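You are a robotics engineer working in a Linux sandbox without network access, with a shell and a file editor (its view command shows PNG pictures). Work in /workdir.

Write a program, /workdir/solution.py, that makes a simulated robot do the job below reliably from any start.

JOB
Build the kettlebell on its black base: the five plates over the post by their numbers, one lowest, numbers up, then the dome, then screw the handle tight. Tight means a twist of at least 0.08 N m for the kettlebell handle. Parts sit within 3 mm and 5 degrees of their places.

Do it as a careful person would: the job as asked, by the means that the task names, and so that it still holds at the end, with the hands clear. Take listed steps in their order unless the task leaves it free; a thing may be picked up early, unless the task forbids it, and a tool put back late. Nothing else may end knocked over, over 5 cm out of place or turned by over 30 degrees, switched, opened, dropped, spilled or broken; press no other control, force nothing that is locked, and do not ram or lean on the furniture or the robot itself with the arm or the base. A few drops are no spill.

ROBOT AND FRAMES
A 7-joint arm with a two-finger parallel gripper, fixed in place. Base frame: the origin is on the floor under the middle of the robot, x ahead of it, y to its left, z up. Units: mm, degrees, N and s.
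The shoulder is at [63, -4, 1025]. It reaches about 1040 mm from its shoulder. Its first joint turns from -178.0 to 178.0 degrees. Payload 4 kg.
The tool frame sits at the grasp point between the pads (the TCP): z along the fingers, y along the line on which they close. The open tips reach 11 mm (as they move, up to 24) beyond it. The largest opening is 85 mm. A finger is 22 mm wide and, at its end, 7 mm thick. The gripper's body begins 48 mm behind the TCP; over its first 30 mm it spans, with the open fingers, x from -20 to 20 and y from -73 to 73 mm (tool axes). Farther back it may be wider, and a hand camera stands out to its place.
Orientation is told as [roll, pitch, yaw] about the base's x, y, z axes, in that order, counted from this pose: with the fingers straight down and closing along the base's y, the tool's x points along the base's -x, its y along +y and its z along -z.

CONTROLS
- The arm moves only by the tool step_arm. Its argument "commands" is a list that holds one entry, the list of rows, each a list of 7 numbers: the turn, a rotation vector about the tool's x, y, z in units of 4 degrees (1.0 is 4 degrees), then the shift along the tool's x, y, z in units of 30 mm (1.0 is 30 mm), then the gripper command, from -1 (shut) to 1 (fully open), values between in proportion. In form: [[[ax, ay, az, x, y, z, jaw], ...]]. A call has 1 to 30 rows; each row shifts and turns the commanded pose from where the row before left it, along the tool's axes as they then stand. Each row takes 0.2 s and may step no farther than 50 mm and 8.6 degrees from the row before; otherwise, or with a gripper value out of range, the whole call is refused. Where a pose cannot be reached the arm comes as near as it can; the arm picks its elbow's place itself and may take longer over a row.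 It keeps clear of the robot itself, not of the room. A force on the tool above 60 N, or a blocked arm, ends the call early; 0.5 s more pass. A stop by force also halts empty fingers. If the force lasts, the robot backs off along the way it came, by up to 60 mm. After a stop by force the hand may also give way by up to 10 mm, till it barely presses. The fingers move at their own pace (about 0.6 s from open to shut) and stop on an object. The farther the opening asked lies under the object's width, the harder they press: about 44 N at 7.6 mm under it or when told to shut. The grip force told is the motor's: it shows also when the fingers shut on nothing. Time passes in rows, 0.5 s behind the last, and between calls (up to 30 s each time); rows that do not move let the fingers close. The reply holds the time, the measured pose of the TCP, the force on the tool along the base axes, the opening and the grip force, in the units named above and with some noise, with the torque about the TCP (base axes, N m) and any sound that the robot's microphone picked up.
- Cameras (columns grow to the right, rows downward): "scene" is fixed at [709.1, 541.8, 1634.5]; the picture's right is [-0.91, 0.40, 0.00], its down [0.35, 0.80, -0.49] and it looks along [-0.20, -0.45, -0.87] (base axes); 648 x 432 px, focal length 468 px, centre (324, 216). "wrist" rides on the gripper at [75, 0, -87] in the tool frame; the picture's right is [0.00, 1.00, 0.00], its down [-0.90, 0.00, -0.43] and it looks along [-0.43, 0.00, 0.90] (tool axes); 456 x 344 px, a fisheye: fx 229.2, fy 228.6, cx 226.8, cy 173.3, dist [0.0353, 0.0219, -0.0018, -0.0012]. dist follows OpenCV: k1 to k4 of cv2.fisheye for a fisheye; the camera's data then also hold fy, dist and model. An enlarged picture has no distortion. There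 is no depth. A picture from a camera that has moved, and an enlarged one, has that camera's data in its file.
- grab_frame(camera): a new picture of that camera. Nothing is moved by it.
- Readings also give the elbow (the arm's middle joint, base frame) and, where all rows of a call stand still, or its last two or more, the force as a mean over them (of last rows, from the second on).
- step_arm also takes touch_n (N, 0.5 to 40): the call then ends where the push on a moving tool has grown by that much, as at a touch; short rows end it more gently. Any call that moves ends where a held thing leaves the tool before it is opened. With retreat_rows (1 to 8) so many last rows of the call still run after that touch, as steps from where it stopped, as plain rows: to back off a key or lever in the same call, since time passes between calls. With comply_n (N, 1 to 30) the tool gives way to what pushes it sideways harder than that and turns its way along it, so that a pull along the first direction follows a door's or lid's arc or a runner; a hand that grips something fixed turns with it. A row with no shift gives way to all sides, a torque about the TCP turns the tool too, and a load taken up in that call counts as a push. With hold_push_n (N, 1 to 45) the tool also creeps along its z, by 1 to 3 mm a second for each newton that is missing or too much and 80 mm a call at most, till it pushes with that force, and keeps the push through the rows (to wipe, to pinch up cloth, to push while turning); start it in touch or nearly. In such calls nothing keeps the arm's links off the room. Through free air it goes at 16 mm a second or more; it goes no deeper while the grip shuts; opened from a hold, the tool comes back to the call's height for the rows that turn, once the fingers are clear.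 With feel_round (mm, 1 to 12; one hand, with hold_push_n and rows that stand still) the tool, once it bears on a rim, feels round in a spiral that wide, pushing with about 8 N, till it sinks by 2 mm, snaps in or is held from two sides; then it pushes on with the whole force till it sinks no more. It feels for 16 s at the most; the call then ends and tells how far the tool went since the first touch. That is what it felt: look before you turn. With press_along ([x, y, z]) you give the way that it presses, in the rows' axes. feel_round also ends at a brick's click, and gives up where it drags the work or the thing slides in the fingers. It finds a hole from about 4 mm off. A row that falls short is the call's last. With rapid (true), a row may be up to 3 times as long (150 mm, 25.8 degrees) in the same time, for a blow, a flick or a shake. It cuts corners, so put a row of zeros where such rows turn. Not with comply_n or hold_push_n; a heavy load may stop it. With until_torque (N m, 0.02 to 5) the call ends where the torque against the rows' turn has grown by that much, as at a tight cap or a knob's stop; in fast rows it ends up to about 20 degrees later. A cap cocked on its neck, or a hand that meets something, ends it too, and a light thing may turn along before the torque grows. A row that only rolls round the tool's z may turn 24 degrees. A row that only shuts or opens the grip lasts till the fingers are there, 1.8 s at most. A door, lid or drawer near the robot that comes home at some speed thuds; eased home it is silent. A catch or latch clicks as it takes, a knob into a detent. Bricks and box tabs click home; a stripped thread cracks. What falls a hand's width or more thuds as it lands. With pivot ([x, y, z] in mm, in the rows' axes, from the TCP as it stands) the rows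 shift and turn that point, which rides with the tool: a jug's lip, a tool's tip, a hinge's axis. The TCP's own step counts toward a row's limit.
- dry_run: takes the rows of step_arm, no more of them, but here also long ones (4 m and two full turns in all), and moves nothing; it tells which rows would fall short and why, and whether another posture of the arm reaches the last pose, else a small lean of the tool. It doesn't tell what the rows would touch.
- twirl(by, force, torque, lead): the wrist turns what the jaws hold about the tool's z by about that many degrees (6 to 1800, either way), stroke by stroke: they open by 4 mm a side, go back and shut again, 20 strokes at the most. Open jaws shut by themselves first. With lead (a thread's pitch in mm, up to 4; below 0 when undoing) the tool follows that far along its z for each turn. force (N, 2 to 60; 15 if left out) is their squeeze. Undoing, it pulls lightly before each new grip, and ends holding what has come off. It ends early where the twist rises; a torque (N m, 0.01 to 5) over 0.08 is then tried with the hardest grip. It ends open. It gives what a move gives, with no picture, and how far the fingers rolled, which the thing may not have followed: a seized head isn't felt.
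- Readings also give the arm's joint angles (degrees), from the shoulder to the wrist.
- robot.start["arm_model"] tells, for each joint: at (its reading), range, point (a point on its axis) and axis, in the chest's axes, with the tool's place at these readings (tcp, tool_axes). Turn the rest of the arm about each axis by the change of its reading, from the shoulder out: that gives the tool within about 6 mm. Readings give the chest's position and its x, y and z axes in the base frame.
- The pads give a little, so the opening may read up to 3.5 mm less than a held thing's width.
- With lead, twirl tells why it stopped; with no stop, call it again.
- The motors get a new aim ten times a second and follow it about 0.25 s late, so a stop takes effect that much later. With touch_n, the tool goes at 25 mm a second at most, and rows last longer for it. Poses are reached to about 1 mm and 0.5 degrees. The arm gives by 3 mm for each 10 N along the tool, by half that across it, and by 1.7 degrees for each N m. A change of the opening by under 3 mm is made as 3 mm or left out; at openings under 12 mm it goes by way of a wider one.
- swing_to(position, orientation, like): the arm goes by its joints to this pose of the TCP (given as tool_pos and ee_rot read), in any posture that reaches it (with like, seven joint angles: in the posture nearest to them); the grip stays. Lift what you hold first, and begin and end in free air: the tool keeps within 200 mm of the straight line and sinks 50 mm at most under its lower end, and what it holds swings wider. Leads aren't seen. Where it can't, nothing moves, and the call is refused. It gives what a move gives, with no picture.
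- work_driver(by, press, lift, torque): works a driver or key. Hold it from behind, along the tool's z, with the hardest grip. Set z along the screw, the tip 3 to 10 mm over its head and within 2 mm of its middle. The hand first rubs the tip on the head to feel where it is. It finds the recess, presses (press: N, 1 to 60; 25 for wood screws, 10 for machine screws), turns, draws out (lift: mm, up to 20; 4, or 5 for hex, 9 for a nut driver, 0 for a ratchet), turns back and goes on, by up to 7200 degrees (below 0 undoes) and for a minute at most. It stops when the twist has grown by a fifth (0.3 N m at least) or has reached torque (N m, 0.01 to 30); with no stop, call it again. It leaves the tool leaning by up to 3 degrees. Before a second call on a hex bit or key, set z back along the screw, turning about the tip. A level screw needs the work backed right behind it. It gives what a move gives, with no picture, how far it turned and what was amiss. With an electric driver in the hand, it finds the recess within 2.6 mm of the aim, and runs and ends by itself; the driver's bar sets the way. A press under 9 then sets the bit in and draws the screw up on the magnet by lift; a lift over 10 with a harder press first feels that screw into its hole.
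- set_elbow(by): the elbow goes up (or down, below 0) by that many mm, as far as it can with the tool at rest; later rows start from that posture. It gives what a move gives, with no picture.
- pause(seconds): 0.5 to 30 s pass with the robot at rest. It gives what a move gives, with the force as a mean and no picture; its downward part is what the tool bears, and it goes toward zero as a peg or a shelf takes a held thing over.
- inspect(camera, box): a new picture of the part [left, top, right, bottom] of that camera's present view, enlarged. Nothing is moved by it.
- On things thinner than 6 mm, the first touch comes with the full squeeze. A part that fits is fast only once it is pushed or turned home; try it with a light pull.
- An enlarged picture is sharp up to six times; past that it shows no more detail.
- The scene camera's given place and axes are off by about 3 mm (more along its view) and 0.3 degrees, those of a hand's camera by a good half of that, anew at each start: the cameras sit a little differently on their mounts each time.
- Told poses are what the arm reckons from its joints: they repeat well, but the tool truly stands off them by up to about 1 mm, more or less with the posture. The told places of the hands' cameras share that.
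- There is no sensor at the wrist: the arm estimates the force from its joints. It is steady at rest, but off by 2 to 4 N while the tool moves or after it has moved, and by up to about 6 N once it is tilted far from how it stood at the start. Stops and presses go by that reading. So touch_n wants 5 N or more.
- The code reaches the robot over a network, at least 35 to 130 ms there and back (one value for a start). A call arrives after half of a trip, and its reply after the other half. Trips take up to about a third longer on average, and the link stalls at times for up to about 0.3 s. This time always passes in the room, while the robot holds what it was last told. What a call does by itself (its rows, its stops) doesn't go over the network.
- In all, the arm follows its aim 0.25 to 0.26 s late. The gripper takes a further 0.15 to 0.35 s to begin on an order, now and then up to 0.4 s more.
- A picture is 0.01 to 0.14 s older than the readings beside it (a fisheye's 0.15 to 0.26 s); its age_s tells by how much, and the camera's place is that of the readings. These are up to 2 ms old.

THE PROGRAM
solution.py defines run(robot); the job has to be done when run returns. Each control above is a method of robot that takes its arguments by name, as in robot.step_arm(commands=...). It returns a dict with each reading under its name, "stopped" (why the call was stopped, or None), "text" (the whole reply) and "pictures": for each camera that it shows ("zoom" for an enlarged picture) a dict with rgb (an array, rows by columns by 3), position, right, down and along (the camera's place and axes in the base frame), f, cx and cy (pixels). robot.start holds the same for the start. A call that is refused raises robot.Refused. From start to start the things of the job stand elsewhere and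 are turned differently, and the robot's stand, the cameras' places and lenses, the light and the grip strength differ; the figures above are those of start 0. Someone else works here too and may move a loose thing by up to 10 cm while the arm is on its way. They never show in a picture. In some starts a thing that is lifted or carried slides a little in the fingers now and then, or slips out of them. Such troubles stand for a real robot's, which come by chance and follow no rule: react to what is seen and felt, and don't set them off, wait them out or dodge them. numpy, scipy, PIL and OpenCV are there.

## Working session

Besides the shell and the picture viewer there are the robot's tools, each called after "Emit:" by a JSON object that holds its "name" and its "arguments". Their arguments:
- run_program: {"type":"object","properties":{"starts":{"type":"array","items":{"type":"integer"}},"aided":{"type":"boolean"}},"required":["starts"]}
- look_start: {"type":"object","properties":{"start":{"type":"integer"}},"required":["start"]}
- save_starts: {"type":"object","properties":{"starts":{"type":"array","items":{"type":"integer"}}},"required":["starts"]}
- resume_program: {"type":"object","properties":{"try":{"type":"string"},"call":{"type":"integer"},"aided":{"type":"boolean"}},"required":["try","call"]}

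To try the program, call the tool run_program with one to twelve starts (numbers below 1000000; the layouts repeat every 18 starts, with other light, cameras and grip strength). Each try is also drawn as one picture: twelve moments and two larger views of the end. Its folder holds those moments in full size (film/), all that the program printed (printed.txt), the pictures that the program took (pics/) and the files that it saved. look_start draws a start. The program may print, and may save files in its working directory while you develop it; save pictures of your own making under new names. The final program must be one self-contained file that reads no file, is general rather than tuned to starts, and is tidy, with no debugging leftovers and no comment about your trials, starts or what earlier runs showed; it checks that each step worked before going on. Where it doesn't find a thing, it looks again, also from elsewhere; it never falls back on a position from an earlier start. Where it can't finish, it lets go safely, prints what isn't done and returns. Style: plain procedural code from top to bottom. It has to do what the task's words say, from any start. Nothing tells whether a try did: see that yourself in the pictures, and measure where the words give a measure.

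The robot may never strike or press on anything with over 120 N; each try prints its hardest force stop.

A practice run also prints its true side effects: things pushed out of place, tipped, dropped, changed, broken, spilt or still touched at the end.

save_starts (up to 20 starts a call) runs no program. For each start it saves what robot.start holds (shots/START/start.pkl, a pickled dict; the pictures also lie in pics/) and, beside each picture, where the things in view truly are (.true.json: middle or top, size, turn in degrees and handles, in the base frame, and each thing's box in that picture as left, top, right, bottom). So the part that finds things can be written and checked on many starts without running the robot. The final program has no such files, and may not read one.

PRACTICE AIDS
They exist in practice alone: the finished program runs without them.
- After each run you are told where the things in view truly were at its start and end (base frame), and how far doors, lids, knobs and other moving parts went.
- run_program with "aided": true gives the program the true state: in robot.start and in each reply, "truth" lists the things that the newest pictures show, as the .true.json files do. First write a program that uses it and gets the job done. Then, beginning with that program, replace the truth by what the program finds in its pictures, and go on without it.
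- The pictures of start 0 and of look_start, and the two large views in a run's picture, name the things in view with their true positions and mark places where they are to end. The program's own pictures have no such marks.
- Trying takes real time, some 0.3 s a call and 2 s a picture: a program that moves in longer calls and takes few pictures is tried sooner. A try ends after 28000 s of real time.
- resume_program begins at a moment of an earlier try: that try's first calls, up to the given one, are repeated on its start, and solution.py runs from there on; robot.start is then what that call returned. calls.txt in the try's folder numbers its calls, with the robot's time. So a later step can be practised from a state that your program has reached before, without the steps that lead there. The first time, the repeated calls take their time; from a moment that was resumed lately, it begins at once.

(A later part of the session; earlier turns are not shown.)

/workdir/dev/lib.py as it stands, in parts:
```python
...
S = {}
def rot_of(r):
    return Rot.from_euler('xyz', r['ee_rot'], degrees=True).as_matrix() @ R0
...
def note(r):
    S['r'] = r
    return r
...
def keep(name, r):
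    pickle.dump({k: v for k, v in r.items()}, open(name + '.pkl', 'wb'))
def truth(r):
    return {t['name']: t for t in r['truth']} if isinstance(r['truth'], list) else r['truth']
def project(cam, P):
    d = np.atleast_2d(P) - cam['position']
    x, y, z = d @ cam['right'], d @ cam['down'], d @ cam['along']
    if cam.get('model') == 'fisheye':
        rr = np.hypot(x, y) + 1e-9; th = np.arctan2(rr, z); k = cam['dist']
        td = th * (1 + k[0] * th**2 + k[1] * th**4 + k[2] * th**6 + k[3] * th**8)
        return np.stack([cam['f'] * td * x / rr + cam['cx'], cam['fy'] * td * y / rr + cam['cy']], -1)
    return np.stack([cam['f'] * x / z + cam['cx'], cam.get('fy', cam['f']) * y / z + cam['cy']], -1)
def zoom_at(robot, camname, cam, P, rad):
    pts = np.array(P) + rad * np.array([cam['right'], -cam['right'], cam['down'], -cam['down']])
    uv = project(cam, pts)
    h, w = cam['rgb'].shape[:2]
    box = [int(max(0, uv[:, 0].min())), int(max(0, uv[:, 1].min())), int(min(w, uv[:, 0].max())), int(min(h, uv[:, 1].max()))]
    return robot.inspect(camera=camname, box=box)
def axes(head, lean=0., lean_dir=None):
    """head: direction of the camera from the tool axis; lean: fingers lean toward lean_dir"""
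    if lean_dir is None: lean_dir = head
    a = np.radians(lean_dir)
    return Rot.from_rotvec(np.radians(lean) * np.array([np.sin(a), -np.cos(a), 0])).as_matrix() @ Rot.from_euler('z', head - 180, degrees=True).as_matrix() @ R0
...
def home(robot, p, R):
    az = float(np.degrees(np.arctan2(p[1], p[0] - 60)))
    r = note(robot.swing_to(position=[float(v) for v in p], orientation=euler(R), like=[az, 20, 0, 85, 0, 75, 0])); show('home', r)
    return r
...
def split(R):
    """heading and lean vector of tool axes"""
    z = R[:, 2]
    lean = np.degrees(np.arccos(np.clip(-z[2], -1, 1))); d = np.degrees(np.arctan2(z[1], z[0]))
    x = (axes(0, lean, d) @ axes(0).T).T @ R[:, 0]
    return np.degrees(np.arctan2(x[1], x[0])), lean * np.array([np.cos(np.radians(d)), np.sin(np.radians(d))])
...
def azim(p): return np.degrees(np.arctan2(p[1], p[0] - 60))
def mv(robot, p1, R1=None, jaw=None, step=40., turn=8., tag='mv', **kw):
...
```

```bash
cd /workdir; cut -c1-230 runs/010_start3/printed.txt | grep -v '^\[' | grep -v 'kettlebell base' | head -56; sed -n 225,236p runs/010_start3/calls.txt
```

```text
mv [668.  101.  955.2] [667.2, 100.3, 950.4] [-0.1, 0.2, 39.6] F [0.0, 2.6, -0.2] T [-0.55, -0.1, 0.15] w 49.6 0.0 t 253.6 None [19.1, 47.5, 24.1, 53.8, -17.5, 81.8, -140.2]
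mv [ 668.  101. 1000.] [667.1, 100.4, 994.2] [0.2, 0.1, 39.5] F [-0.6, 2.5, 0.3] T [-0.42, -0.13, 0.06] w 49.6 0.0 t 254.8 None [18.2, 46.6, 24.3, 47.2, -17.5, 89.1, -141.1]
mv [ 668.  101. 1000.] [667.8, 100.4, 994.5] [0.0, -0.3, -140.4] F [-1.2, 0.4, -0.1] T [-0.05, -0.21, 0.2] w 49.6 0.1 t 258.3 None [-5.0, 51.9, -44.6, 45.0, 33.6, 92.6, 14.7]
mv [668.  101.  955.2] [666.9, 100.1, 949.2] [-0.1, -0.5, -140.7] F [-1.0, 2.7, 1.0] T [-0.42, -0.06, 0.22] w 49.6 0.1 t 259.3 None [-6.3, 53.1, -43.6, 51.7, 33.7, 85.8, 12.7]
mv [666.9 100.1 949.2] [667.0, 100.5, 949.8] [-0.1, -0.4, -140.7] F [-1.0, 2.3, 0.8] T [-0.35, -0.04, 0.22] w 20.4 25.0 t 261.4 None [-6.3, 53.1, -43.6, 51.6, 33.6, 85.8, 12.7]
turn [669.2, 102.3, 948.9] [-0.2, -0.4, 39.4] F [2.9, 3.8, 7.5] T [-0.43, -0.26, 0.29] w 20.4 24.1 t 268.1 None [8.9, 46.7, -1.2, 53.4, 0.8, 79.5, -150.4]
   truth kettlebell handle [668.0, 101.0, 916.0] -140.0 0
mv [668.  101.  949.9] [665.2, 99.7, 943.9] [0.2, 0.7, 39.4] F [-0.7, 2.4, -0.8] T [-0.39, -0.03, 0.22] w 49.6 0.1 t 269.6 None [8.8, 47.1, -1.1, 53.6, 0.9, 80.0, -150.3]
mv [ 668.  101. 1000.] [667.7, 100.4, 999.6] [0.2, 0.0, 39.4] F [-0.9, 1.9, -0.2] T [-0.17, -0.18, 0.2] w 49.6 0.1 t 270.8 None [9.0, 45.9, -0.6, 45.7, 0.2, 88.5, -150.0]
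mv [ 668.  101. 1000.] [668.8, 100.6, 999.8] [-0.3, -0.1, -140.5] F [0.2, 1.5, 0.4] T [-0.2, -0.1, 0.22] w 49.6 0.1 t 274.4 None [-6.0, 53.1, -49.7, 43.7, 37.4, 94.6, 13.5]
mv [668.  101.  949.9] [668.2, 100.7, 948.9] [-0.3, -0.2, -140.7] F [-0.6, 2.4, 0.9] T [-0.35, -0.07, 0.31] w 49.6 0.0 t 275.4 None [-7.7, 54.5, -48.6, 51.3, 37.5, 86.9, 11.1]
mv [668.  101.  949.9] [667.9, 101.4, 949.2] [-0.4, -0.2, -140.6] F [-2.7, 3.7, 1.4] T [-0.26, -0.09, 0.27] w 20.4 24.9 t 277.1 None [-7.7, 54.5, -48.6, 51.4, 37.4, 86.9, 11.2]
turn [668.6, 101.5, 948.4] [-0.2, -0.3, 39.8] F [-2.3, 3.3, 7.9] T [-0.39, -0.13, 0.2] w 20.4 24.8 t 283.7 None [6.8, 47.0, -6.1, 53.3, 4.5, 79.6, -152.1]
   truth kettlebell handle [668.0, 101.0, 915.0] 40.0 0
mv [668.  101.  949.4] [667.2, 100.5, 943.8] [0.2, 0.3, 39.7] F [-0.7, 2.3, 0.4] T [-0.33, -0.18, 0.14] w 49.6 0.1 t 285.5 None [6.8, 47.4, -6.0, 53.3, 4.4, 79.9, -151.9]
mv [ 668.  101. 1000.] [667.9, 100.1, 993.8] [0.2, 0.2, 39.8] F [-0.9, 0.3, 0.5] T [-0.05, -0.14, 0.16] w 49.6 0.1 t 286.7 None [7.2, 46.4, -5.4, 45.9, 3.8, 88.1, -151.3]
mv [ 668.  101. 1000.] [668.4, 101.4, 1000.1] [0.0, -0.2, -140.5] F [-0.6, 3.0, 0.6] T [-0.57, -0.16, 0.12] w 49.6 0.2 t 290.3 None [-5.1, 52.2, -46.4, 44.1, 35.1, 93.7, 14.3]
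mv [668.  101.  949.4] [667.6, 101.5, 949.7] [0.0, -0.3, -140.7] F [-0.8, 2.3, 0.3] T [-0.24, -0.1, 0.17] w 49.6 0.0 t 291.4 None [-6.7, 53.5, -45.3, 51.5, 35.0, 86.0, 12.0]
mv [668.  101.  949.4] [667.7, 101.4, 949.6] [0.0, -0.2, -140.7] F [-0.2, 1.7, 0.3] T [-0.23, -0.09, 0.17] w 20.4 24.2 t 293.3 None [-6.7, 53.5, -45.3, 51.6, 35.1, 86.0, 12.0]
turn [668.4, 101.4, 948.6] [0.0, -0.3, 39.5] F [-0.8, 2.1, 8.3] T [-0.21, -0.2, -0.02] w 20.4 24.7 t 299.9 None [8.1, 46.8, -3.0, 53.4, 2.0, 79.6, -150.9]
   truth kettlebell handle [668.0, 101.0, 914.0] -140.0 0
mv [668.  101.  949.6] [667.1, 101.0, 943.9] [0.2, 0.3, 39.5] F [-1.4, 2.7, 0.5] T [-0.32, -0.26, -0.04] w 49.6 0.0 t 301.5 None [8.2, 47.2, -2.8, 53.4, 2.1, 79.7, -151.0]
mv [ 668.  101. 1000.] [667.4, 100.7, 993.9] [0.1, 0.3, 39.5] F [-0.1, 2.4, -0.2] T [-0.35, -0.09, 0.1] w 49.6 0.1 t 302.5 None [8.5, 46.2, -2.2, 46.3, 1.6, 87.9, -150.6]
mv [ 668.  101. 1000.] [668.6, 100.7, 999.9] [0.1, 0.1, -140.5] F [-1.1, 2.3, 0.5] T [-0.33, -0.18, 0.08] w 49.6 0.1 t 306.2 None [-4.3, 51.0, -42.0, 44.7, 31.5, 92.3, 15.7]
mv [668.  101.  949.6] [668.0, 101.3, 949.7] [0.0, -0.1, -140.6] F [-0.3, 1.1, 2.8] T [-0.09, -0.16, 0.19] w 49.6 0.2 t 307.2 None [-6.1, 52.9, -42.9, 51.7, 33.0, 85.3, 13.1]
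mv [668.  101.  949.6] [668.0, 101.2, 950.0] [0.0, -0.1, -140.6] F [-0.2, 1.3, 2.8] T [-0.1, -0.15, 0.2] w 20.4 24.5 t 308.9 None [-6.1, 52.8, -42.9, 51.8, 33.0, 85.2, 13.1]
turn [668.7, 101.5, 949.0] [-0.1, -0.2, 39.3] F [-2.0, 2.4, 7.2] T [-0.54, 0.09, 0.17] w 20.4 24.6 t 315.5 None [9.2, 46.8, -0.5, 53.2, 0.3, 79.8, -150.2]
   truth kettlebell handle [668.0, 101.0, 914.0] 39.0 0
mv [668. 101. 950.] [667.7, 101.1, 945.9] [0.4, 0.4, 39.2] F [-0.5, 1.4, -0.2] T [-0.22, -0.06, 0.14] w 49.6 0.0 t 317.1 None [9.1, 47.4, -0.4, 52.6, 0.2, 80.5, -150.2]
mv [ 668.  101. 1000.] [667.7, 101.1, 995.7] [0.4, 0.4, 39.2] F [-0.5, 2.3, -0.1] T [-0.24, -0.08, -0.01] w 49.6 0.1 t 318.3 None [9.3, 46.4, 0.1, 45.4, -0.2, 88.7, -150.0]
mv [ 668.  101. 1000.] [667.7, 101.0, 995.0] [0.0, -0.4, -140.4] F [-0.3, 2.2, -0.4] T [-0.27, -0.06, 0.02] w 49.6 0.1 t 321.9 None [-4.7, 51.9, -44.4, 44.7, 33.6, 92.8, 14.7]
mv [668. 101. 950.] [667.6, 100.5, 945.7] [0.1, -0.5, -140.8] F [-0.3, 2.4, 0.8] T [-0.38, 0.03, 0.24] w 49.6 0.0 t 322.9 None [-6.2, 53.2, -43.4, 52.0, 33.7, 85.2, 12.5]
mv [668. 101. 950.] [667.3, 100.6, 945.2] [0.0, -0.5, -140.7] F [-0.8, 2.8, 0.1] T [-0.35, 0.01, 0.24] w 20.4 24.8 t 324.1 None [-6.3, 53.2, -43.4, 52.2, 33.7, 85.1, 12.5]
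turn [669.4, 102.2, 944.2] [-0.2, -0.3, 39.5] F [-1.5, 2.6, 8.4] T [-0.28, -0.22, 0.13] w 20.4 25.0 t 330.7 None [9.0, 46.9, -0.9, 53.8, 0.7, 78.9, -150.3]
   truth kettlebell handle [668.0, 101.0, 913.0] -140.0 0
mv [668.  101.  945.2] [666.0, 100.1, 939.3] [0.3, 0.7, 39.5] F [-0.2, 1.8, 0.1] T [-0.32, -0.01, 0.13] w 50.8 0.0 t 332.3 None [9.0, 47.5, -0.8, 53.7, 0.8, 79.6, -150.2]
mv [ 668.  101. 1000.] [667.6, 99.9, 1000.0] [0.2, 0.0, 39.4] F [1.1, 1.9, 1.3] T [-0.34, 0.13, 0.15] w 50.4 0.1 t 333.4 None [9.0, 45.9, -0.3, 45.6, 0.0, 88.6, -149.8]
mv [ 668.  101. 1000.] [667.6, 100.0, 999.9] [0.2, 0.1, -140.3] F [-0.4, 2.6, 0.4] T [-0.49, -0.17, 0.06] w 50.4 0.1 t 337.1 None [-5.1, 51.4, -44.7, 45.0, 33.6, 92.7, 14.9]
mv [668.  101.  945.2] [667.9, 100.5, 945.7] [0.2, 0.0, -140.6] F [-0.6, 1.9, 2.2] T [-0.29, -0.06, 0.26] w 50.8 0.0 t 338.1 None [-7.1, 53.4, -45.4, 52.7, 35.3, 84.9, 11.8]
mv [668.  101.  945.2] [667.4, 100.9, 945.6] [0.1, 0.0, -140.6] F [-1.5, 3.0, 1.8] T [-0.3, -0.03, 0.28] w 20.4 25.1 t 339.7 None [-7.2, 53.4, -45.5, 52.8, 35.2, 84.9, 11.8]
turn [669.2, 102.0, 944.7] [-0.3, -0.4, 39.7] F [-3.0, 3.3, 8.9] T [-0.24, -0.42, -0.06] w 20.4 24.8 t 346.3 None [8.3, 46.9, -2.6, 54.0, 2.0, 78.7, -150.9]
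   truth kettlebell handle [668.0, 101.0, 912.0] 40.0 0
mv [668.  101.  945.7] [666.7, 99.3, 939.6] [0.5, 0.3, 39.5] F [-0.8, 1.9, 1.2] T [-0.27, -0.09, 0.17] w 49.6 0.1 t 347.9 None [8.0, 47.4, -2.7, 53.8, 1.8, 79.3, -150.6]
mv [ 668.  101. 1000.] [667.6, 100.8, 999.8] [-0.1, 0.0, 39.5] F [-2.0, 1.7, 0.9] T [-0.27, -0.35, 0.04] w 49.6 0.0 t 349.8 None [8.7, 45.8, -1.9, 45.9, 1.4, 88.2, -150.5]
mv [ 668.  101. 1000.] [667.4, 100.5, 999.5] [0.3, 0.1, -140.3] F [-0.1, 2.7, 0.8] T [-0.47, -0.04, 0.13] w 49.6 0.0 t 353.4 None [-4.4, 50.7, -41.9, 45.4, 31.4, 91.8, 15.7]
mv [668.  101.  945.7] [668.2, 101.5, 945.7] [0.3, 0.2, -140.2] F [0.3, 2.2, 0.9] T [-0.38, 0.07, 0.14] w 49.6 0.0 t 355.4 None [-6.4, 52.7, -42.9, 53.0, 33.2, 84.0, 13.0]
mv [668.  101.  945.7] [668.3, 101.3, 945.8] [0.4, 0.2, -140.2] F [0.3, 2.3, 1.2] T [-0.45, -0.01, 0.11] w 20.4 24.6 t 357.1 None [-6.4, 52.7, -42.9, 53.0, 33.3, 84.0, 13.0]
turn [668.6, 101.3, 944.7] [-0.3, -0.3, 39.8] F [-1.5, 1.8, 7.1] T [-0.31, -0.11, 0.16] w 20.4 24.7 t 363.7 None [9.4, 46.7, -0.1, 54.2, 0.2, 78.7, -149.7]
   truth kettlebell handle [668.0, 101.0, 911.0] -140.0 0
mv [668.  101.  945.7] [668.0, 100.7, 940.9] [0.1, 0.3, 39.8] F [0.0, 1.8, 0.1] T [-0.25, 0.03, 0.05] w 49.6 0.1 t 365.3 None [9.3, 47.3, -0.1, 53.7, 0.1, 79.3, -149.6]
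mv [ 668.  101. 1000.] [667.8, 100.8, 994.6] [0.1, 0.2, 39.8] F [-0.4, 3.3, -0.7] T [-0.65, -0.04, 0.18] w 49.6 0.1 t 366.4 None [9.5, 46.1, 0.5, 46.1, -0.3, 88.0, -149.3]
mv [ 668.  101. 1000.] [668.1, 100.4, 995.0] [0.1, -0.4, -140.0] F [-1.5, 2.9, -0.5] T [-0.37, -0.13, 0.07] w 49.6 0.1 t 369.9 None [-6.7, 54.0, -53.1, 44.6, 40.6, 94.8, 12.5]
mv [668.  101.  945.7] [667.7, 100.7, 940.4] [0.0, -0.5, -140.2] F [-1.2, 2.4, 1.7] T [-0.33, -0.2, 0.18] w 49.6 0.0 t 370.9 None [-8.5, 55.8, -51.6, 52.3, 40.7, 86.9, 9.8]
mv [668.  101.  945.7] [667.4, 100.8, 940.3] [0.0, -0.5, -140.2] F [-0.8, 2.4, 1.5] T [-0.3, -0.16, 0.18] w 20.4 23.6 t 372.6 None [-8.6, 55.8, -51.7, 52.5, 40.6, 86.8, 9.8]
turn [667.2, 101.2, 938.1] [0.0, -0.1, -170.4] F [-0.4, 1.9, 1.1] T [-0.31, -0.03, -0.03] w 22.8 20.5 t 374.5 stopped in row 7: the torque grew by the amount asked; the commanded pose is now the measured one [-7.1, 53.7, -44.7, 53
   truth kettlebell handle [668.0, 101.0, 911.0] -171.0 0
225 258.3 s step_arm
226 259.3 s step_arm
227 261.4 s step_arm
228 268.1 s step_arm
229 268.2 s grab_frame
230 268.3 s grab_frame
231 269.6 s step_arm
232 270.8 s step_arm
233 274.4 s step_arm
234 275.4 s step_arm
235 277.1 s step_arm
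236 283.7 s step_arm
```

View /workdir/runs/010_start3/film.png

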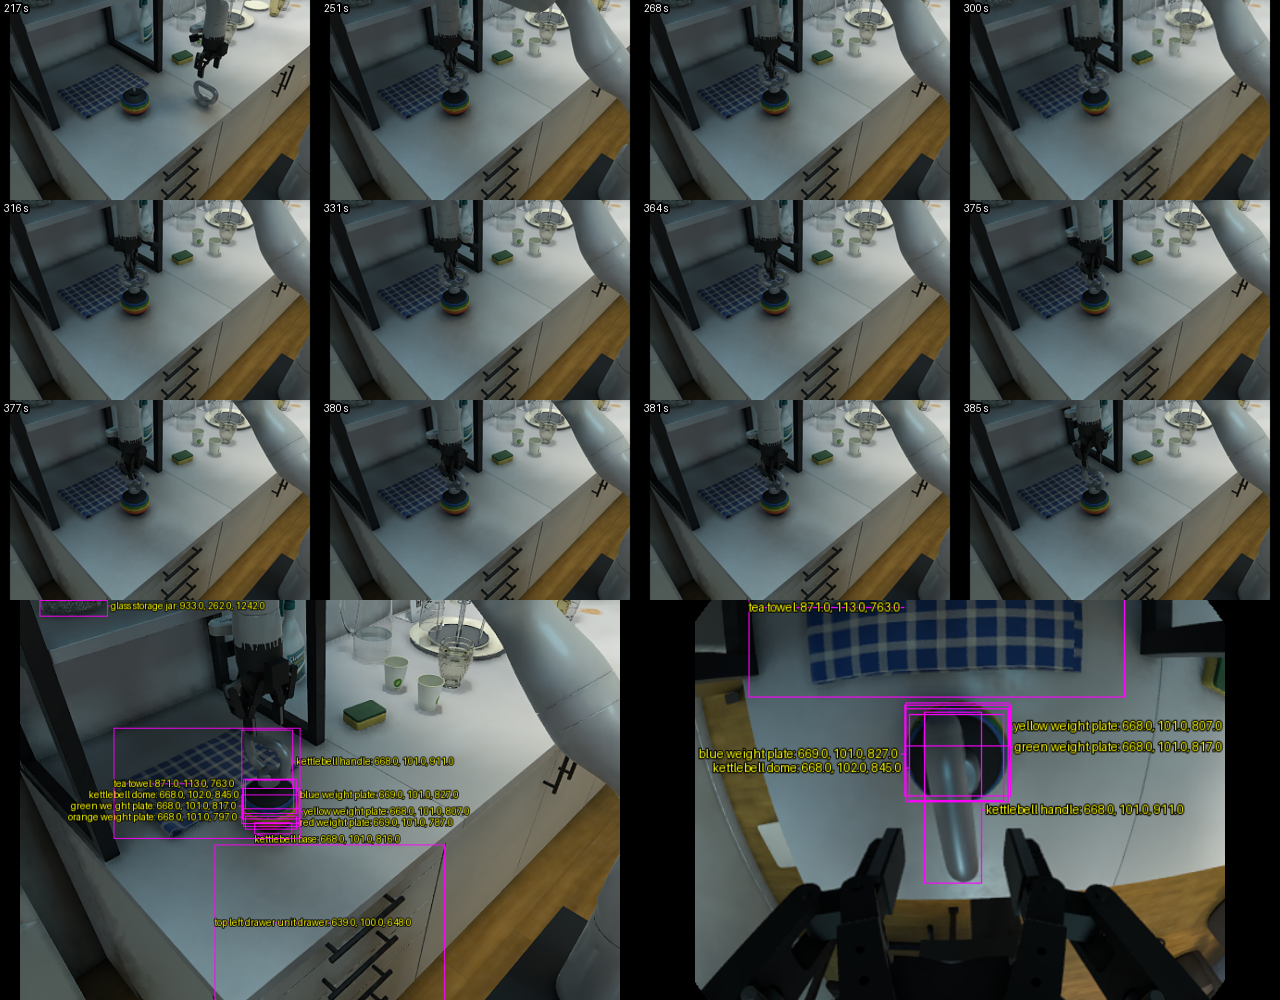

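```bash
cd /workdir; cat > dev/p8.py <<'EOF'
def wrist_now():
    s = S['start']; c = s['pictures']['wrist']; R = rot_of(S['r']) @ rot_of(s).T
    d = dict(c)
    for k in ('right', 'down', 'along'): d[k] = R @ c[k]
    d['position'] = np.array(S['r']['tool_pos']) + R @ (c['position'] - s['tool_pos'])
    return d
def keep2(name, r):
    r = dict(r); r['reading'] = {k: S['r'][k] for k in ('tool_pos', 'ee_rot', 'width')}; keep(name, r)
def run(robot):
    S['start'] = note(robot.start); S['jaw'] = 1; sc = S['sc'] = robot.start['pictures']['scene']
    T = truth(robot.start); keep('start', robot.start)
    C = np.array([t['centre'] for k, t in T.items() if 'plate' in k or 'kettle' in k])
    uv = project(sc, C)
    keep2('scene', robot.inspect(camera='scene', box=[int(max(0, uv[:, 0].min() - 45)), int(max(0, uv[:, 1].min() - 45)), int(min(648, uv[:, 0].max() + 45)), int(min(432, uv[:, 1].max() + 45))]))
    def over(c, d, h=None):
        R = axes(azim(c) if h is None else h, 25.5)
        return np.array(c) + [0, 0, d] - R @ np.array([75, 0, -87]), R
    home(robot, *over([420, 60, 760], 490, 0))
    keep2('survey', robot.grab_frame(camera='wrist'))
    keep2('surveyL', robot.inspect(camera='wrist', box=[50, 0, 250, 230]))
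    keep2('surveyR', robot.inspect(camera='wrist', box=[206, 0, 406, 230]))
    for k in ['orange weight plate', 'green weight plate', 'blue weight plate', 'kettlebell base', 'red weight plate', 'kettlebell dome', 'kettlebell handle', 'yellow weight plate']:
        c = np.array(T[k]['centre']); c[2] = 765
        mv(robot, *over(c, 265))
        keep2('look_' + k.replace('kettlebell ', '').split()[0], zoom_at(robot, 'wrist', wrist_now(), c, 95))
        if k[:3] == 'red':
            for j, dh in enumerate((-90, 90)):
                mv(robot, *over(c, 265, azim(c) + dh))
                keep2(f'cal{j}', zoom_at(robot, 'wrist', wrist_now(), c, 95))
EOF
cat dev/lib.py dev/p8.py > solution.py
```

```text
(no output)
```

Emit:
{"name": "run_program", "arguments": {"starts": [18,19,20,22,23,26,27,28,29,31,32,35], "aided": true}}

```text
start 18: the program ran to its end; ended at 39 s after 25 calls; force stops 0; side effects: none; picture: runs/011_start18/film.png
truly, at the start (base frame, mm): kettlebell base middle [674.0, 41.0, 816.0], turned 17.0 degrees; red weight plate middle [540.0, -15.0, 765.0], turned -79.0 degrees; orange weight plate middle [535.0, 317.0, 765.0], turned -15.0 degrees; yellow weight plate middle [550.0, -184.0, 765.0], turned -102.0 degrees; green weight plate middle [681.0, 318.0, 765.0], turned 94.0 degrees; blue weight plate middle [625.0, 182.0, 765.0], turned 1.0 degrees; kettlebell dome middle [687.0, -85.0, 773.0], turned -179.0 degrees; kettlebell handle middle [759.0, -201.0, 776.0], turned 159.0 degrees; top left drawer unit drawer middle [689.0, 100.0, 648.0], slid to 0.0 (shut 0.0, open 455.0)
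truly, at the end (base frame, mm): kettlebell base middle [674.0, 41.0, 816.0], turned 17.0 degrees; red weight plate middle [540.0, -15.0, 765.0], turned -79.0 degrees; orange weight plate middle [535.0, 317.0, 765.0], turned -15.0 degrees; yellow weight plate middle [550.0, -184.0, 765.0], turned -102.0 degrees; green weight plate middle [681.0, 318.0, 765.0], turned 94.0 degrees; blue weight plate middle [625.0, 182.0, 765.0], turned 1.0 degrees; kettlebell dome middle [687.0, -85.0, 773.0], turned -179.0 degrees; kettlebell handle middle [759.0, -201.0, 776.0], turned 159.0 degrees; sponge middle [840.0, -310.0, 776.0]; used paper cup middle [770.0, -480.0, 799.0], turned -70.0 degrees; top left drawer unit drawer middle [689.0, 100.0, 648.0], slid to 0.0 (shut 0.0, open 455.0)
truly, parts that move: top left drawer unit drawer slides from 0 (shut) to 455 (open) mm: 0 at the start, 0 to 0 on the way, 0 at the end; second left drawer unit drawer slides from 0 (shut) to 455 (open) mm: 0 at the start, 0 to 0 on the way, 0 at the end
home [390.1, 59.9, 1139.1] [0.0, 25.6, -179.8] F [2.1, -1.7, -0.5] T [0.41, 0.23, -0.14] w 85.1 0.0 t 9.1 None [9.3, -15.0, -4.9, 107.2, 5.4, 62.9, -15.5]
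mv [509.8 300.2 919.2] [509.7, 299.4, 919.8] [0.0, 25.5, -146.7] F [-0.9, 0.0, -0.9] T [0.08, -0.16, -0.02] w 85.1 0.0 t 12.8 None [23.0, 25.2, -14.4, 107.2, 16.8, 23.6, -15.4]
mv [654.1 304.2 919.2] [654.3, 303.7, 919.2] [-0.2, 25.2, -153.0] F [1.5, -0.9, -0.1] T [0.09, 0.04, 0.1] w 85.1 0.1 t 15.1 None [19.2, 39.5, -13.4, 80.6, 14.8, 36.1, -10.7]
mv [596.2 172.7 919.2] [596.2, 172.0, 918.8] [-0.1, 25.6, -162.3] F [0.0, -0.5, -0.7] T [0.12, 0.03, -0.08] w 85.1 0.1 t 17.4 None [9.7, 27.4, -11.2, 103.1, 13.0, 24.8, -11.3]
mv [643.8  39.  919.2] [643.2, 38.9, 918.5] [-0.3, 25.4, -176.5] F [-0.1, -1.1, 0.0] T [0.2, 0.13, 0.01] w 85.1 0.0 t 18.9 None [-2.4, 29.6, -8.7, 98.8, 9.5, 26.7, -8.1]
mv [509.8 -14.1 919.2] [508.7, -13.2, 918.6] [-0.2, 25.9, 178.2] F [0.4, -2.1, 0.6] T [0.4, 0.09, 0.06] w 85.1 0.0 t 20.4 None [-8.7, 14.8, -8.0, 123.6, 7.6, 15.9, -7.2]
mv [540.9  15.2 919.2] [540.8, 14.4, 919.4] [0.0, 25.4, 88.2] F [-0.1, -0.8, -0.1] T [0.13, -0.08, -0.16] w 85.1 0.2 t 25.1 None [34.9, 37.1, 29.8, 88.4, 8.3, 63.7, -105.3]
mv [539.1 -45.2 919.2] [538.3, -45.5, 919.2] [-0.1, 25.5, -91.8] F [0.3, -0.1, -0.9] T [0.23, 0.2, 0.1] w 85.1 0.2 t 31.6 None [-42.4, 40.9, -37.1, 86.6, -2.0, 63.6, 100.9]
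mv [657.  -80.9 919.2] [656.0, -81.2, 918.7] [-0.2, 25.4, 172.3] F [-0.9, -1.1, -0.3] T [0.18, -0.1, 0.01] w 85.1 0.0 t 35.7 None [-5.4, 30.9, 3.9, 95.7, -5.2, 28.1, 4.7]
mv [ 729.9 -192.6  919.2] [729.8, -193.0, 918.0] [-0.1, 25.4, 164.0] F [0.6, 0.5, -0.8] T [-0.04, -0.07, -0.16] w 85.1 0.0 t 37.3 None [-13.0, 42.1, 6.0, 74.2, -6.9, 38.6, 5.0]
mv [ 521.7 -173.4  919.2] [520.6, -174.5, 919.4] [-0.2, 25.5, 159.3] F [0.6, 0.4, 0.4] T [0.08, 0.11, -0.13] w 85.1 0.0 t 39.3 None [-16.9, 19.1, 5.5, 116.3, -7.3, 19.4, 7.3]

start 19: the program ran to its end; ended at 36 s after 25 calls; force stops 0; side effects: none; picture: runs/011_start19/film.png
truly, at the start (base frame, mm): kettlebell base middle [638.0, 78.0, 816.0], turned 77.0 degrees; red weight plate middle [452.0, -105.0, 765.0], turned -121.0 degrees; orange weight plate middle [396.0, 262.0, 765.0], turned -102.0 degrees; yellow weight plate middle [458.0, -270.0, 765.0], turned -104.0 degrees; green weight plate middle [602.0, 242.0, 765.0], turned 66.0 degrees; blue weight plate middle [439.0, 91.0, 765.0], turned -59.0 degrees; kettlebell dome middle [605.0, -140.0, 773.0], turned -73.0 degrees; kettlebell handle middle [615.0, -227.0, 776.0], turned -170.0 degrees
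truly, at the end (base frame, mm): kettlebell base middle [638.0, 78.0, 816.0], turned 77.0 degrees; red weight plate middle [452.0, -105.0, 765.0], turned -121.0 degrees; orange weight plate middle [396.0, 262.0, 765.0], turned -102.0 degrees; yellow weight plate middle [458.0, -270.0, 765.0], turned -104.0 degrees; green weight plate middle [602.0, 242.0, 765.0], turned 66.0 degrees; blue weight plate middle [439.0, 91.0, 765.0], turned -59.0 degrees; kettlebell dome middle [605.0, -140.0, 773.0], turned -73.0 degrees; kettlebell handle middle [615.0, -227.0, 776.0], turned -170.0 degrees; sponge middle [740.0, -360.0, 776.0]; used paper cup middle [670.0, -530.0, 799.0], turned -70.0 degrees; top left drawer unit drawer middle [589.0, 50.0, 648.0], slid to 0.0 (shut 0.0, open 455.0)
truly, parts that move: top left drawer unit drawer slides from 0 (shut) to 455 (open) mm: 0 at the start, 0 to 0 on the way, 0 at the end
home [390.1, 60.1, 1139.0] [-0.1, 25.4, -180.0] F [2.3, 0.2, -1.8] T [-0.03, 0.1, -0.06] w 85.1 0.1 t 7.2 None [12.6, -14.8, -2.6, 107.1, 6.4, 63.2, -16.9]
mv [372.2 243.4 919.2] [372.1, 243.5, 918.5] [0.2, 25.6, -142.0] F [-0.3, 0.3, -1.0] T [0.14, -0.06, -0.28] w 85.1 0.1 t 9.8 None [27.3, 9.1, -11.9, 131.7, 9.8, 13.9, -9.7]
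mv [574.4 229.7 919.2] [575.3, 229.0, 919.1] [0.4, 25.6, -155.9] F [-2.2, 0.3, -1.8] T [-0.02, -0.51, -0.19] w 85.1 0.1 t 12.0 None [19.6, 27.1, -6.2, 103.1, 8.0, 24.6, -7.0]
mv [409.6  83.9 919.2] [408.8, 83.6, 919.2] [0.1, 25.8, -166.6] F [0.4, 0.6, -1.5] T [0.08, 0.02, -0.17] w 85.1 0.0 t 14.2 None [8.2, 4.2, -5.4, 137.5, 2.7, 12.6, -2.7]
mv [608.   74.  919.2] [608.8, 73.0, 919.6] [0.2, 25.5, -172.4] F [-0.6, 0.4, -1.8] T [-0.12, -0.26, -0.22] w 85.1 0.2 t 16.1 None [6.1, 25.7, -2.0, 105.0, 2.6, 23.8, -2.2]
mv [422.8 -97.2 919.2] [422.7, -97.5, 920.1] [-0.2, 25.6, 164.8] F [0.0, 1.0, -1.6] T [-0.04, 0.04, -0.03] w 85.1 0.1 t 18.4 None [-11.8, 5.9, 4.1, 135.1, -3.4, 13.5, 3.7]
mv [459.8 -75.8 919.2] [460.3, -76.4, 919.9] [-0.4, 25.6, 74.7] F [0.4, -0.8, -0.2] T [0.24, 0.05, -0.12] w 85.1 0.0 t 22.4 None [33.6, 30.9, 39.3, 103.0, 7.1, 58.0, -106.9]
mv [ 444.2 -134.2  919.2] [444.8, -135.1, 920.0] [0.1, 25.5, -104.8] F [0.1, 0.9, -1.4] T [0.01, -0.03, -0.26] w 85.1 0.1 t 29.1 None [-51.3, 29.4, -20.5, 101.0, -16.6, 60.2, 117.2]
mv [ 575.7 -132.5  919.2] [575.6, -132.7, 919.9] [0.1, 25.6, 165.6] F [-0.6, 1.6, -2.8] T [-0.4, -0.27, -0.23] w 85.1 0.0 t 33.2 None [-4.6, 23.4, 13.4, 109.5, -15.1, 22.7, 14.0]
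mv [ 587.  -215.6  919.2] [587.4, -216.2, 920.4] [0.0, 25.6, 157.8] F [1.4, 2.2, -0.7] T [-0.37, 0.28, -0.26] w 85.1 0.0 t 34.5 None [-12.2, 27.5, 14.6, 102.4, -16.8, 26.1, 15.0]
mv [ 433.  -253.   919.2] [432.7, -253.4, 919.5] [0.2, 25.6, 145.9] F [0.9, 1.3, -2.8] T [-0.24, 0.07, -0.3] w 85.1 0.1 t 36.3 None [-19.9, 14.7, 17.6, 123.8, -17.2, 17.2, 17.1]

start 20: the program ran to its end; ended at 39 s after 25 calls; force stops 0; side effects: none; picture: runs/011_start20/film.png
truly, at the start (base frame, mm): kettlebell base middle [697.0, 101.0, 816.0], turned 12.0 degrees; red weight plate middle [553.0, 33.0, 765.0], turned -101.0 degrees; orange weight plate middle [551.0, 325.0, 765.0], turned 87.0 degrees; yellow weight plate middle [527.0, -158.0, 765.0], turned 33.0 degrees; green weight plate middle [704.0, 288.0, 765.0], turned -136.0 degrees; blue weight plate middle [547.0, 186.0, 765.0], turned 112.0 degrees; kettlebell dome middle [731.0, -25.0, 773.0], turned -84.0 degrees; kettlebell handle middle [713.0, -178.0, 776.0], turned 88.0 degrees
truly, at the end (base frame, mm): kettlebell base middle [697.0, 101.0, 816.0], turned 12.0 degrees; red weight plate middle [553.0, 33.0, 765.0], turned -101.0 degrees; orange weight plate middle [551.0, 325.0, 765.0], turned 87.0 degrees; yellow weight plate middle [527.0, -158.0, 765.0], turned 33.0 degrees; green weight plate middle [704.0, 288.0, 765.0], turned -136.0 degrees; blue weight plate middle [547.0, 186.0, 765.0], turned 112.0 degrees; kettlebell dome middle [731.0, -25.0, 773.0], turned -84.0 degrees; kettlebell handle middle [713.0, -178.0, 776.0], turned 88.0 degrees; sponge middle [840.0, -260.0, 776.0]; used paper cup middle [770.0, -430.0, 799.0], turned -70.0 degrees
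truly, parts that move: top left drawer unit drawer slides from 0 (shut) to 455 (open) mm: 0 at the start, 0 to 0 on the way, 0 at the end; dial turns from 0 (shut) to 355 (open) degrees: 0 at the start, 0 to 0 on the way, 0 at the end; second left drawer unit drawer slides from 0 (shut) to 455 (open) mm: 0 at the start, 0 to 0 on the way, 0 at the end
home [390.0, 59.6, 1139.5] [-0.1, 25.5, 179.9] F [-0.8, -0.3, 0.0] T [0.02, -0.15, 0.02] w 85.3 0.0 t 9.0 None [10.6, -14.9, -4.1, 107.1, 5.9, 63.1, -16.3]
mv [525.8 308.3 919.2] [525.7, 307.9, 918.9] [0.2, 25.6, -146.4] F [-1.6, 0.7, 0.4] T [-0.19, -0.26, -0.19] w 85.3 0.0 t 12.4 None [23.6, 27.1, -13.7, 104.0, 16.6, 24.7, -14.6]
mv [676.4 275.7 919.2] [676.3, 276.5, 919.0] [0.1, 25.5, -155.8] F [-0.4, -0.7, 2.0] T [0.1, -0.04, 0.05] w 85.3 0.0 t 14.6 None [17.2, 40.2, -12.2, 79.1, 13.9, 36.5, -10.0]
mv [518.8 175.2 919.2] [518.9, 176.2, 918.0] [0.2, 25.6, -159.0] F [-0.8, -0.4, 2.2] T [-0.07, 0.0, -0.05] w 85.3 0.0 t 17.0 None [12.3, 19.8, -11.1, 116.2, 13.2, 19.1, -12.5]
mv [667.1  96.3 919.2] [667.8, 97.5, 918.3] [-0.1, 25.1, -170.9] F [0.0, -0.6, 1.8] T [0.04, -0.01, 0.08] w 85.3 0.1 t 18.7 None [3.2, 33.1, -8.9, 92.2, 10.0, 30.2, -8.1]
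mv [522.8  31.  919.2] [522.1, 31.1, 918.7] [0.1, 25.8, -176.2] F [2.5, -0.8, 1.2] T [0.18, 0.37, 0.07] w 85.3 0.1 t 20.2 None [-2.6, 16.4, -7.7, 121.3, 8.7, 16.8, -8.3]
mv [551.   63.2 919.2] [550.8, 63.8, 919.1] [0.2, 25.9, 94.2] F [2.4, 0.7, -1.2] T [-0.08, 0.33, -0.16] w 85.3 0.2 t 24.9 None [39.9, 38.9, 29.9, 85.3, 7.9, 65.1, -104.4]
mv [555.    2.8 919.2] [555.3, 3.0, 918.4] [0.1, 25.4, -85.7] F [-1.3, 0.8, 2.5] T [-0.3, -0.18, 0.0] w 85.3 0.0 t 31.3 None [-36.6, 43.2, -39.4, 83.4, 0.7, 64.7, 98.6]
mv [700.8 -23.9 919.2] [701.5, -23.7, 918.6] [0.0, 25.3, 178.3] F [0.4, 0.3, 1.4] T [-0.17, -0.01, 0.05] w 85.3 0.1 t 35.4 None [-1.1, 35.5, 2.0, 87.0, -2.6, 32.3, 2.6]
mv [ 683.8 -170.   919.2] [684.5, -170.1, 918.7] [0.1, 25.3, 164.9] F [0.7, -1.0, -0.2] T [0.23, 0.06, 0.11] w 85.3 0.0 t 37.0 None [-12.6, 36.1, 4.5, 85.8, -5.2, 33.0, 4.3]
mv [ 498.4 -148.3  919.2] [498.3, -148.0, 919.5] [-0.2, 25.7, 161.3] F [1.2, 0.3, -0.7] T [0.02, -0.04, -0.05] w 85.3 0.1 t 38.9 None [-15.5, 15.8, 4.3, 121.5, -5.5, 17.2, 5.6]

start 22: the program ran to its end; ended at 36 s after 25 calls; force stops 0; side effects: none; picture: runs/011_start22/film.png
truly, at the start (base frame, mm): kettlebell base middle [736.0, 74.0, 816.0], turned 162.0 degrees; red weight plate middle [535.0, 18.0, 765.0], turned 0.0 degrees; orange weight plate middle [565.0, 286.0, 765.0], turned -90.0 degrees; yellow weight plate middle [577.0, -246.0, 765.0], turned -138.0 degrees; green weight plate middle [716.0, 271.0, 765.0], turned 115.0 degrees; blue weight plate middle [552.0, 157.0, 765.0], turned -177.0 degrees; kettlebell dome middle [666.0, -89.0, 773.0], turned -86.0 degrees; kettlebell handle middle [788.0, -190.0, 776.0], turned -19.0 degrees
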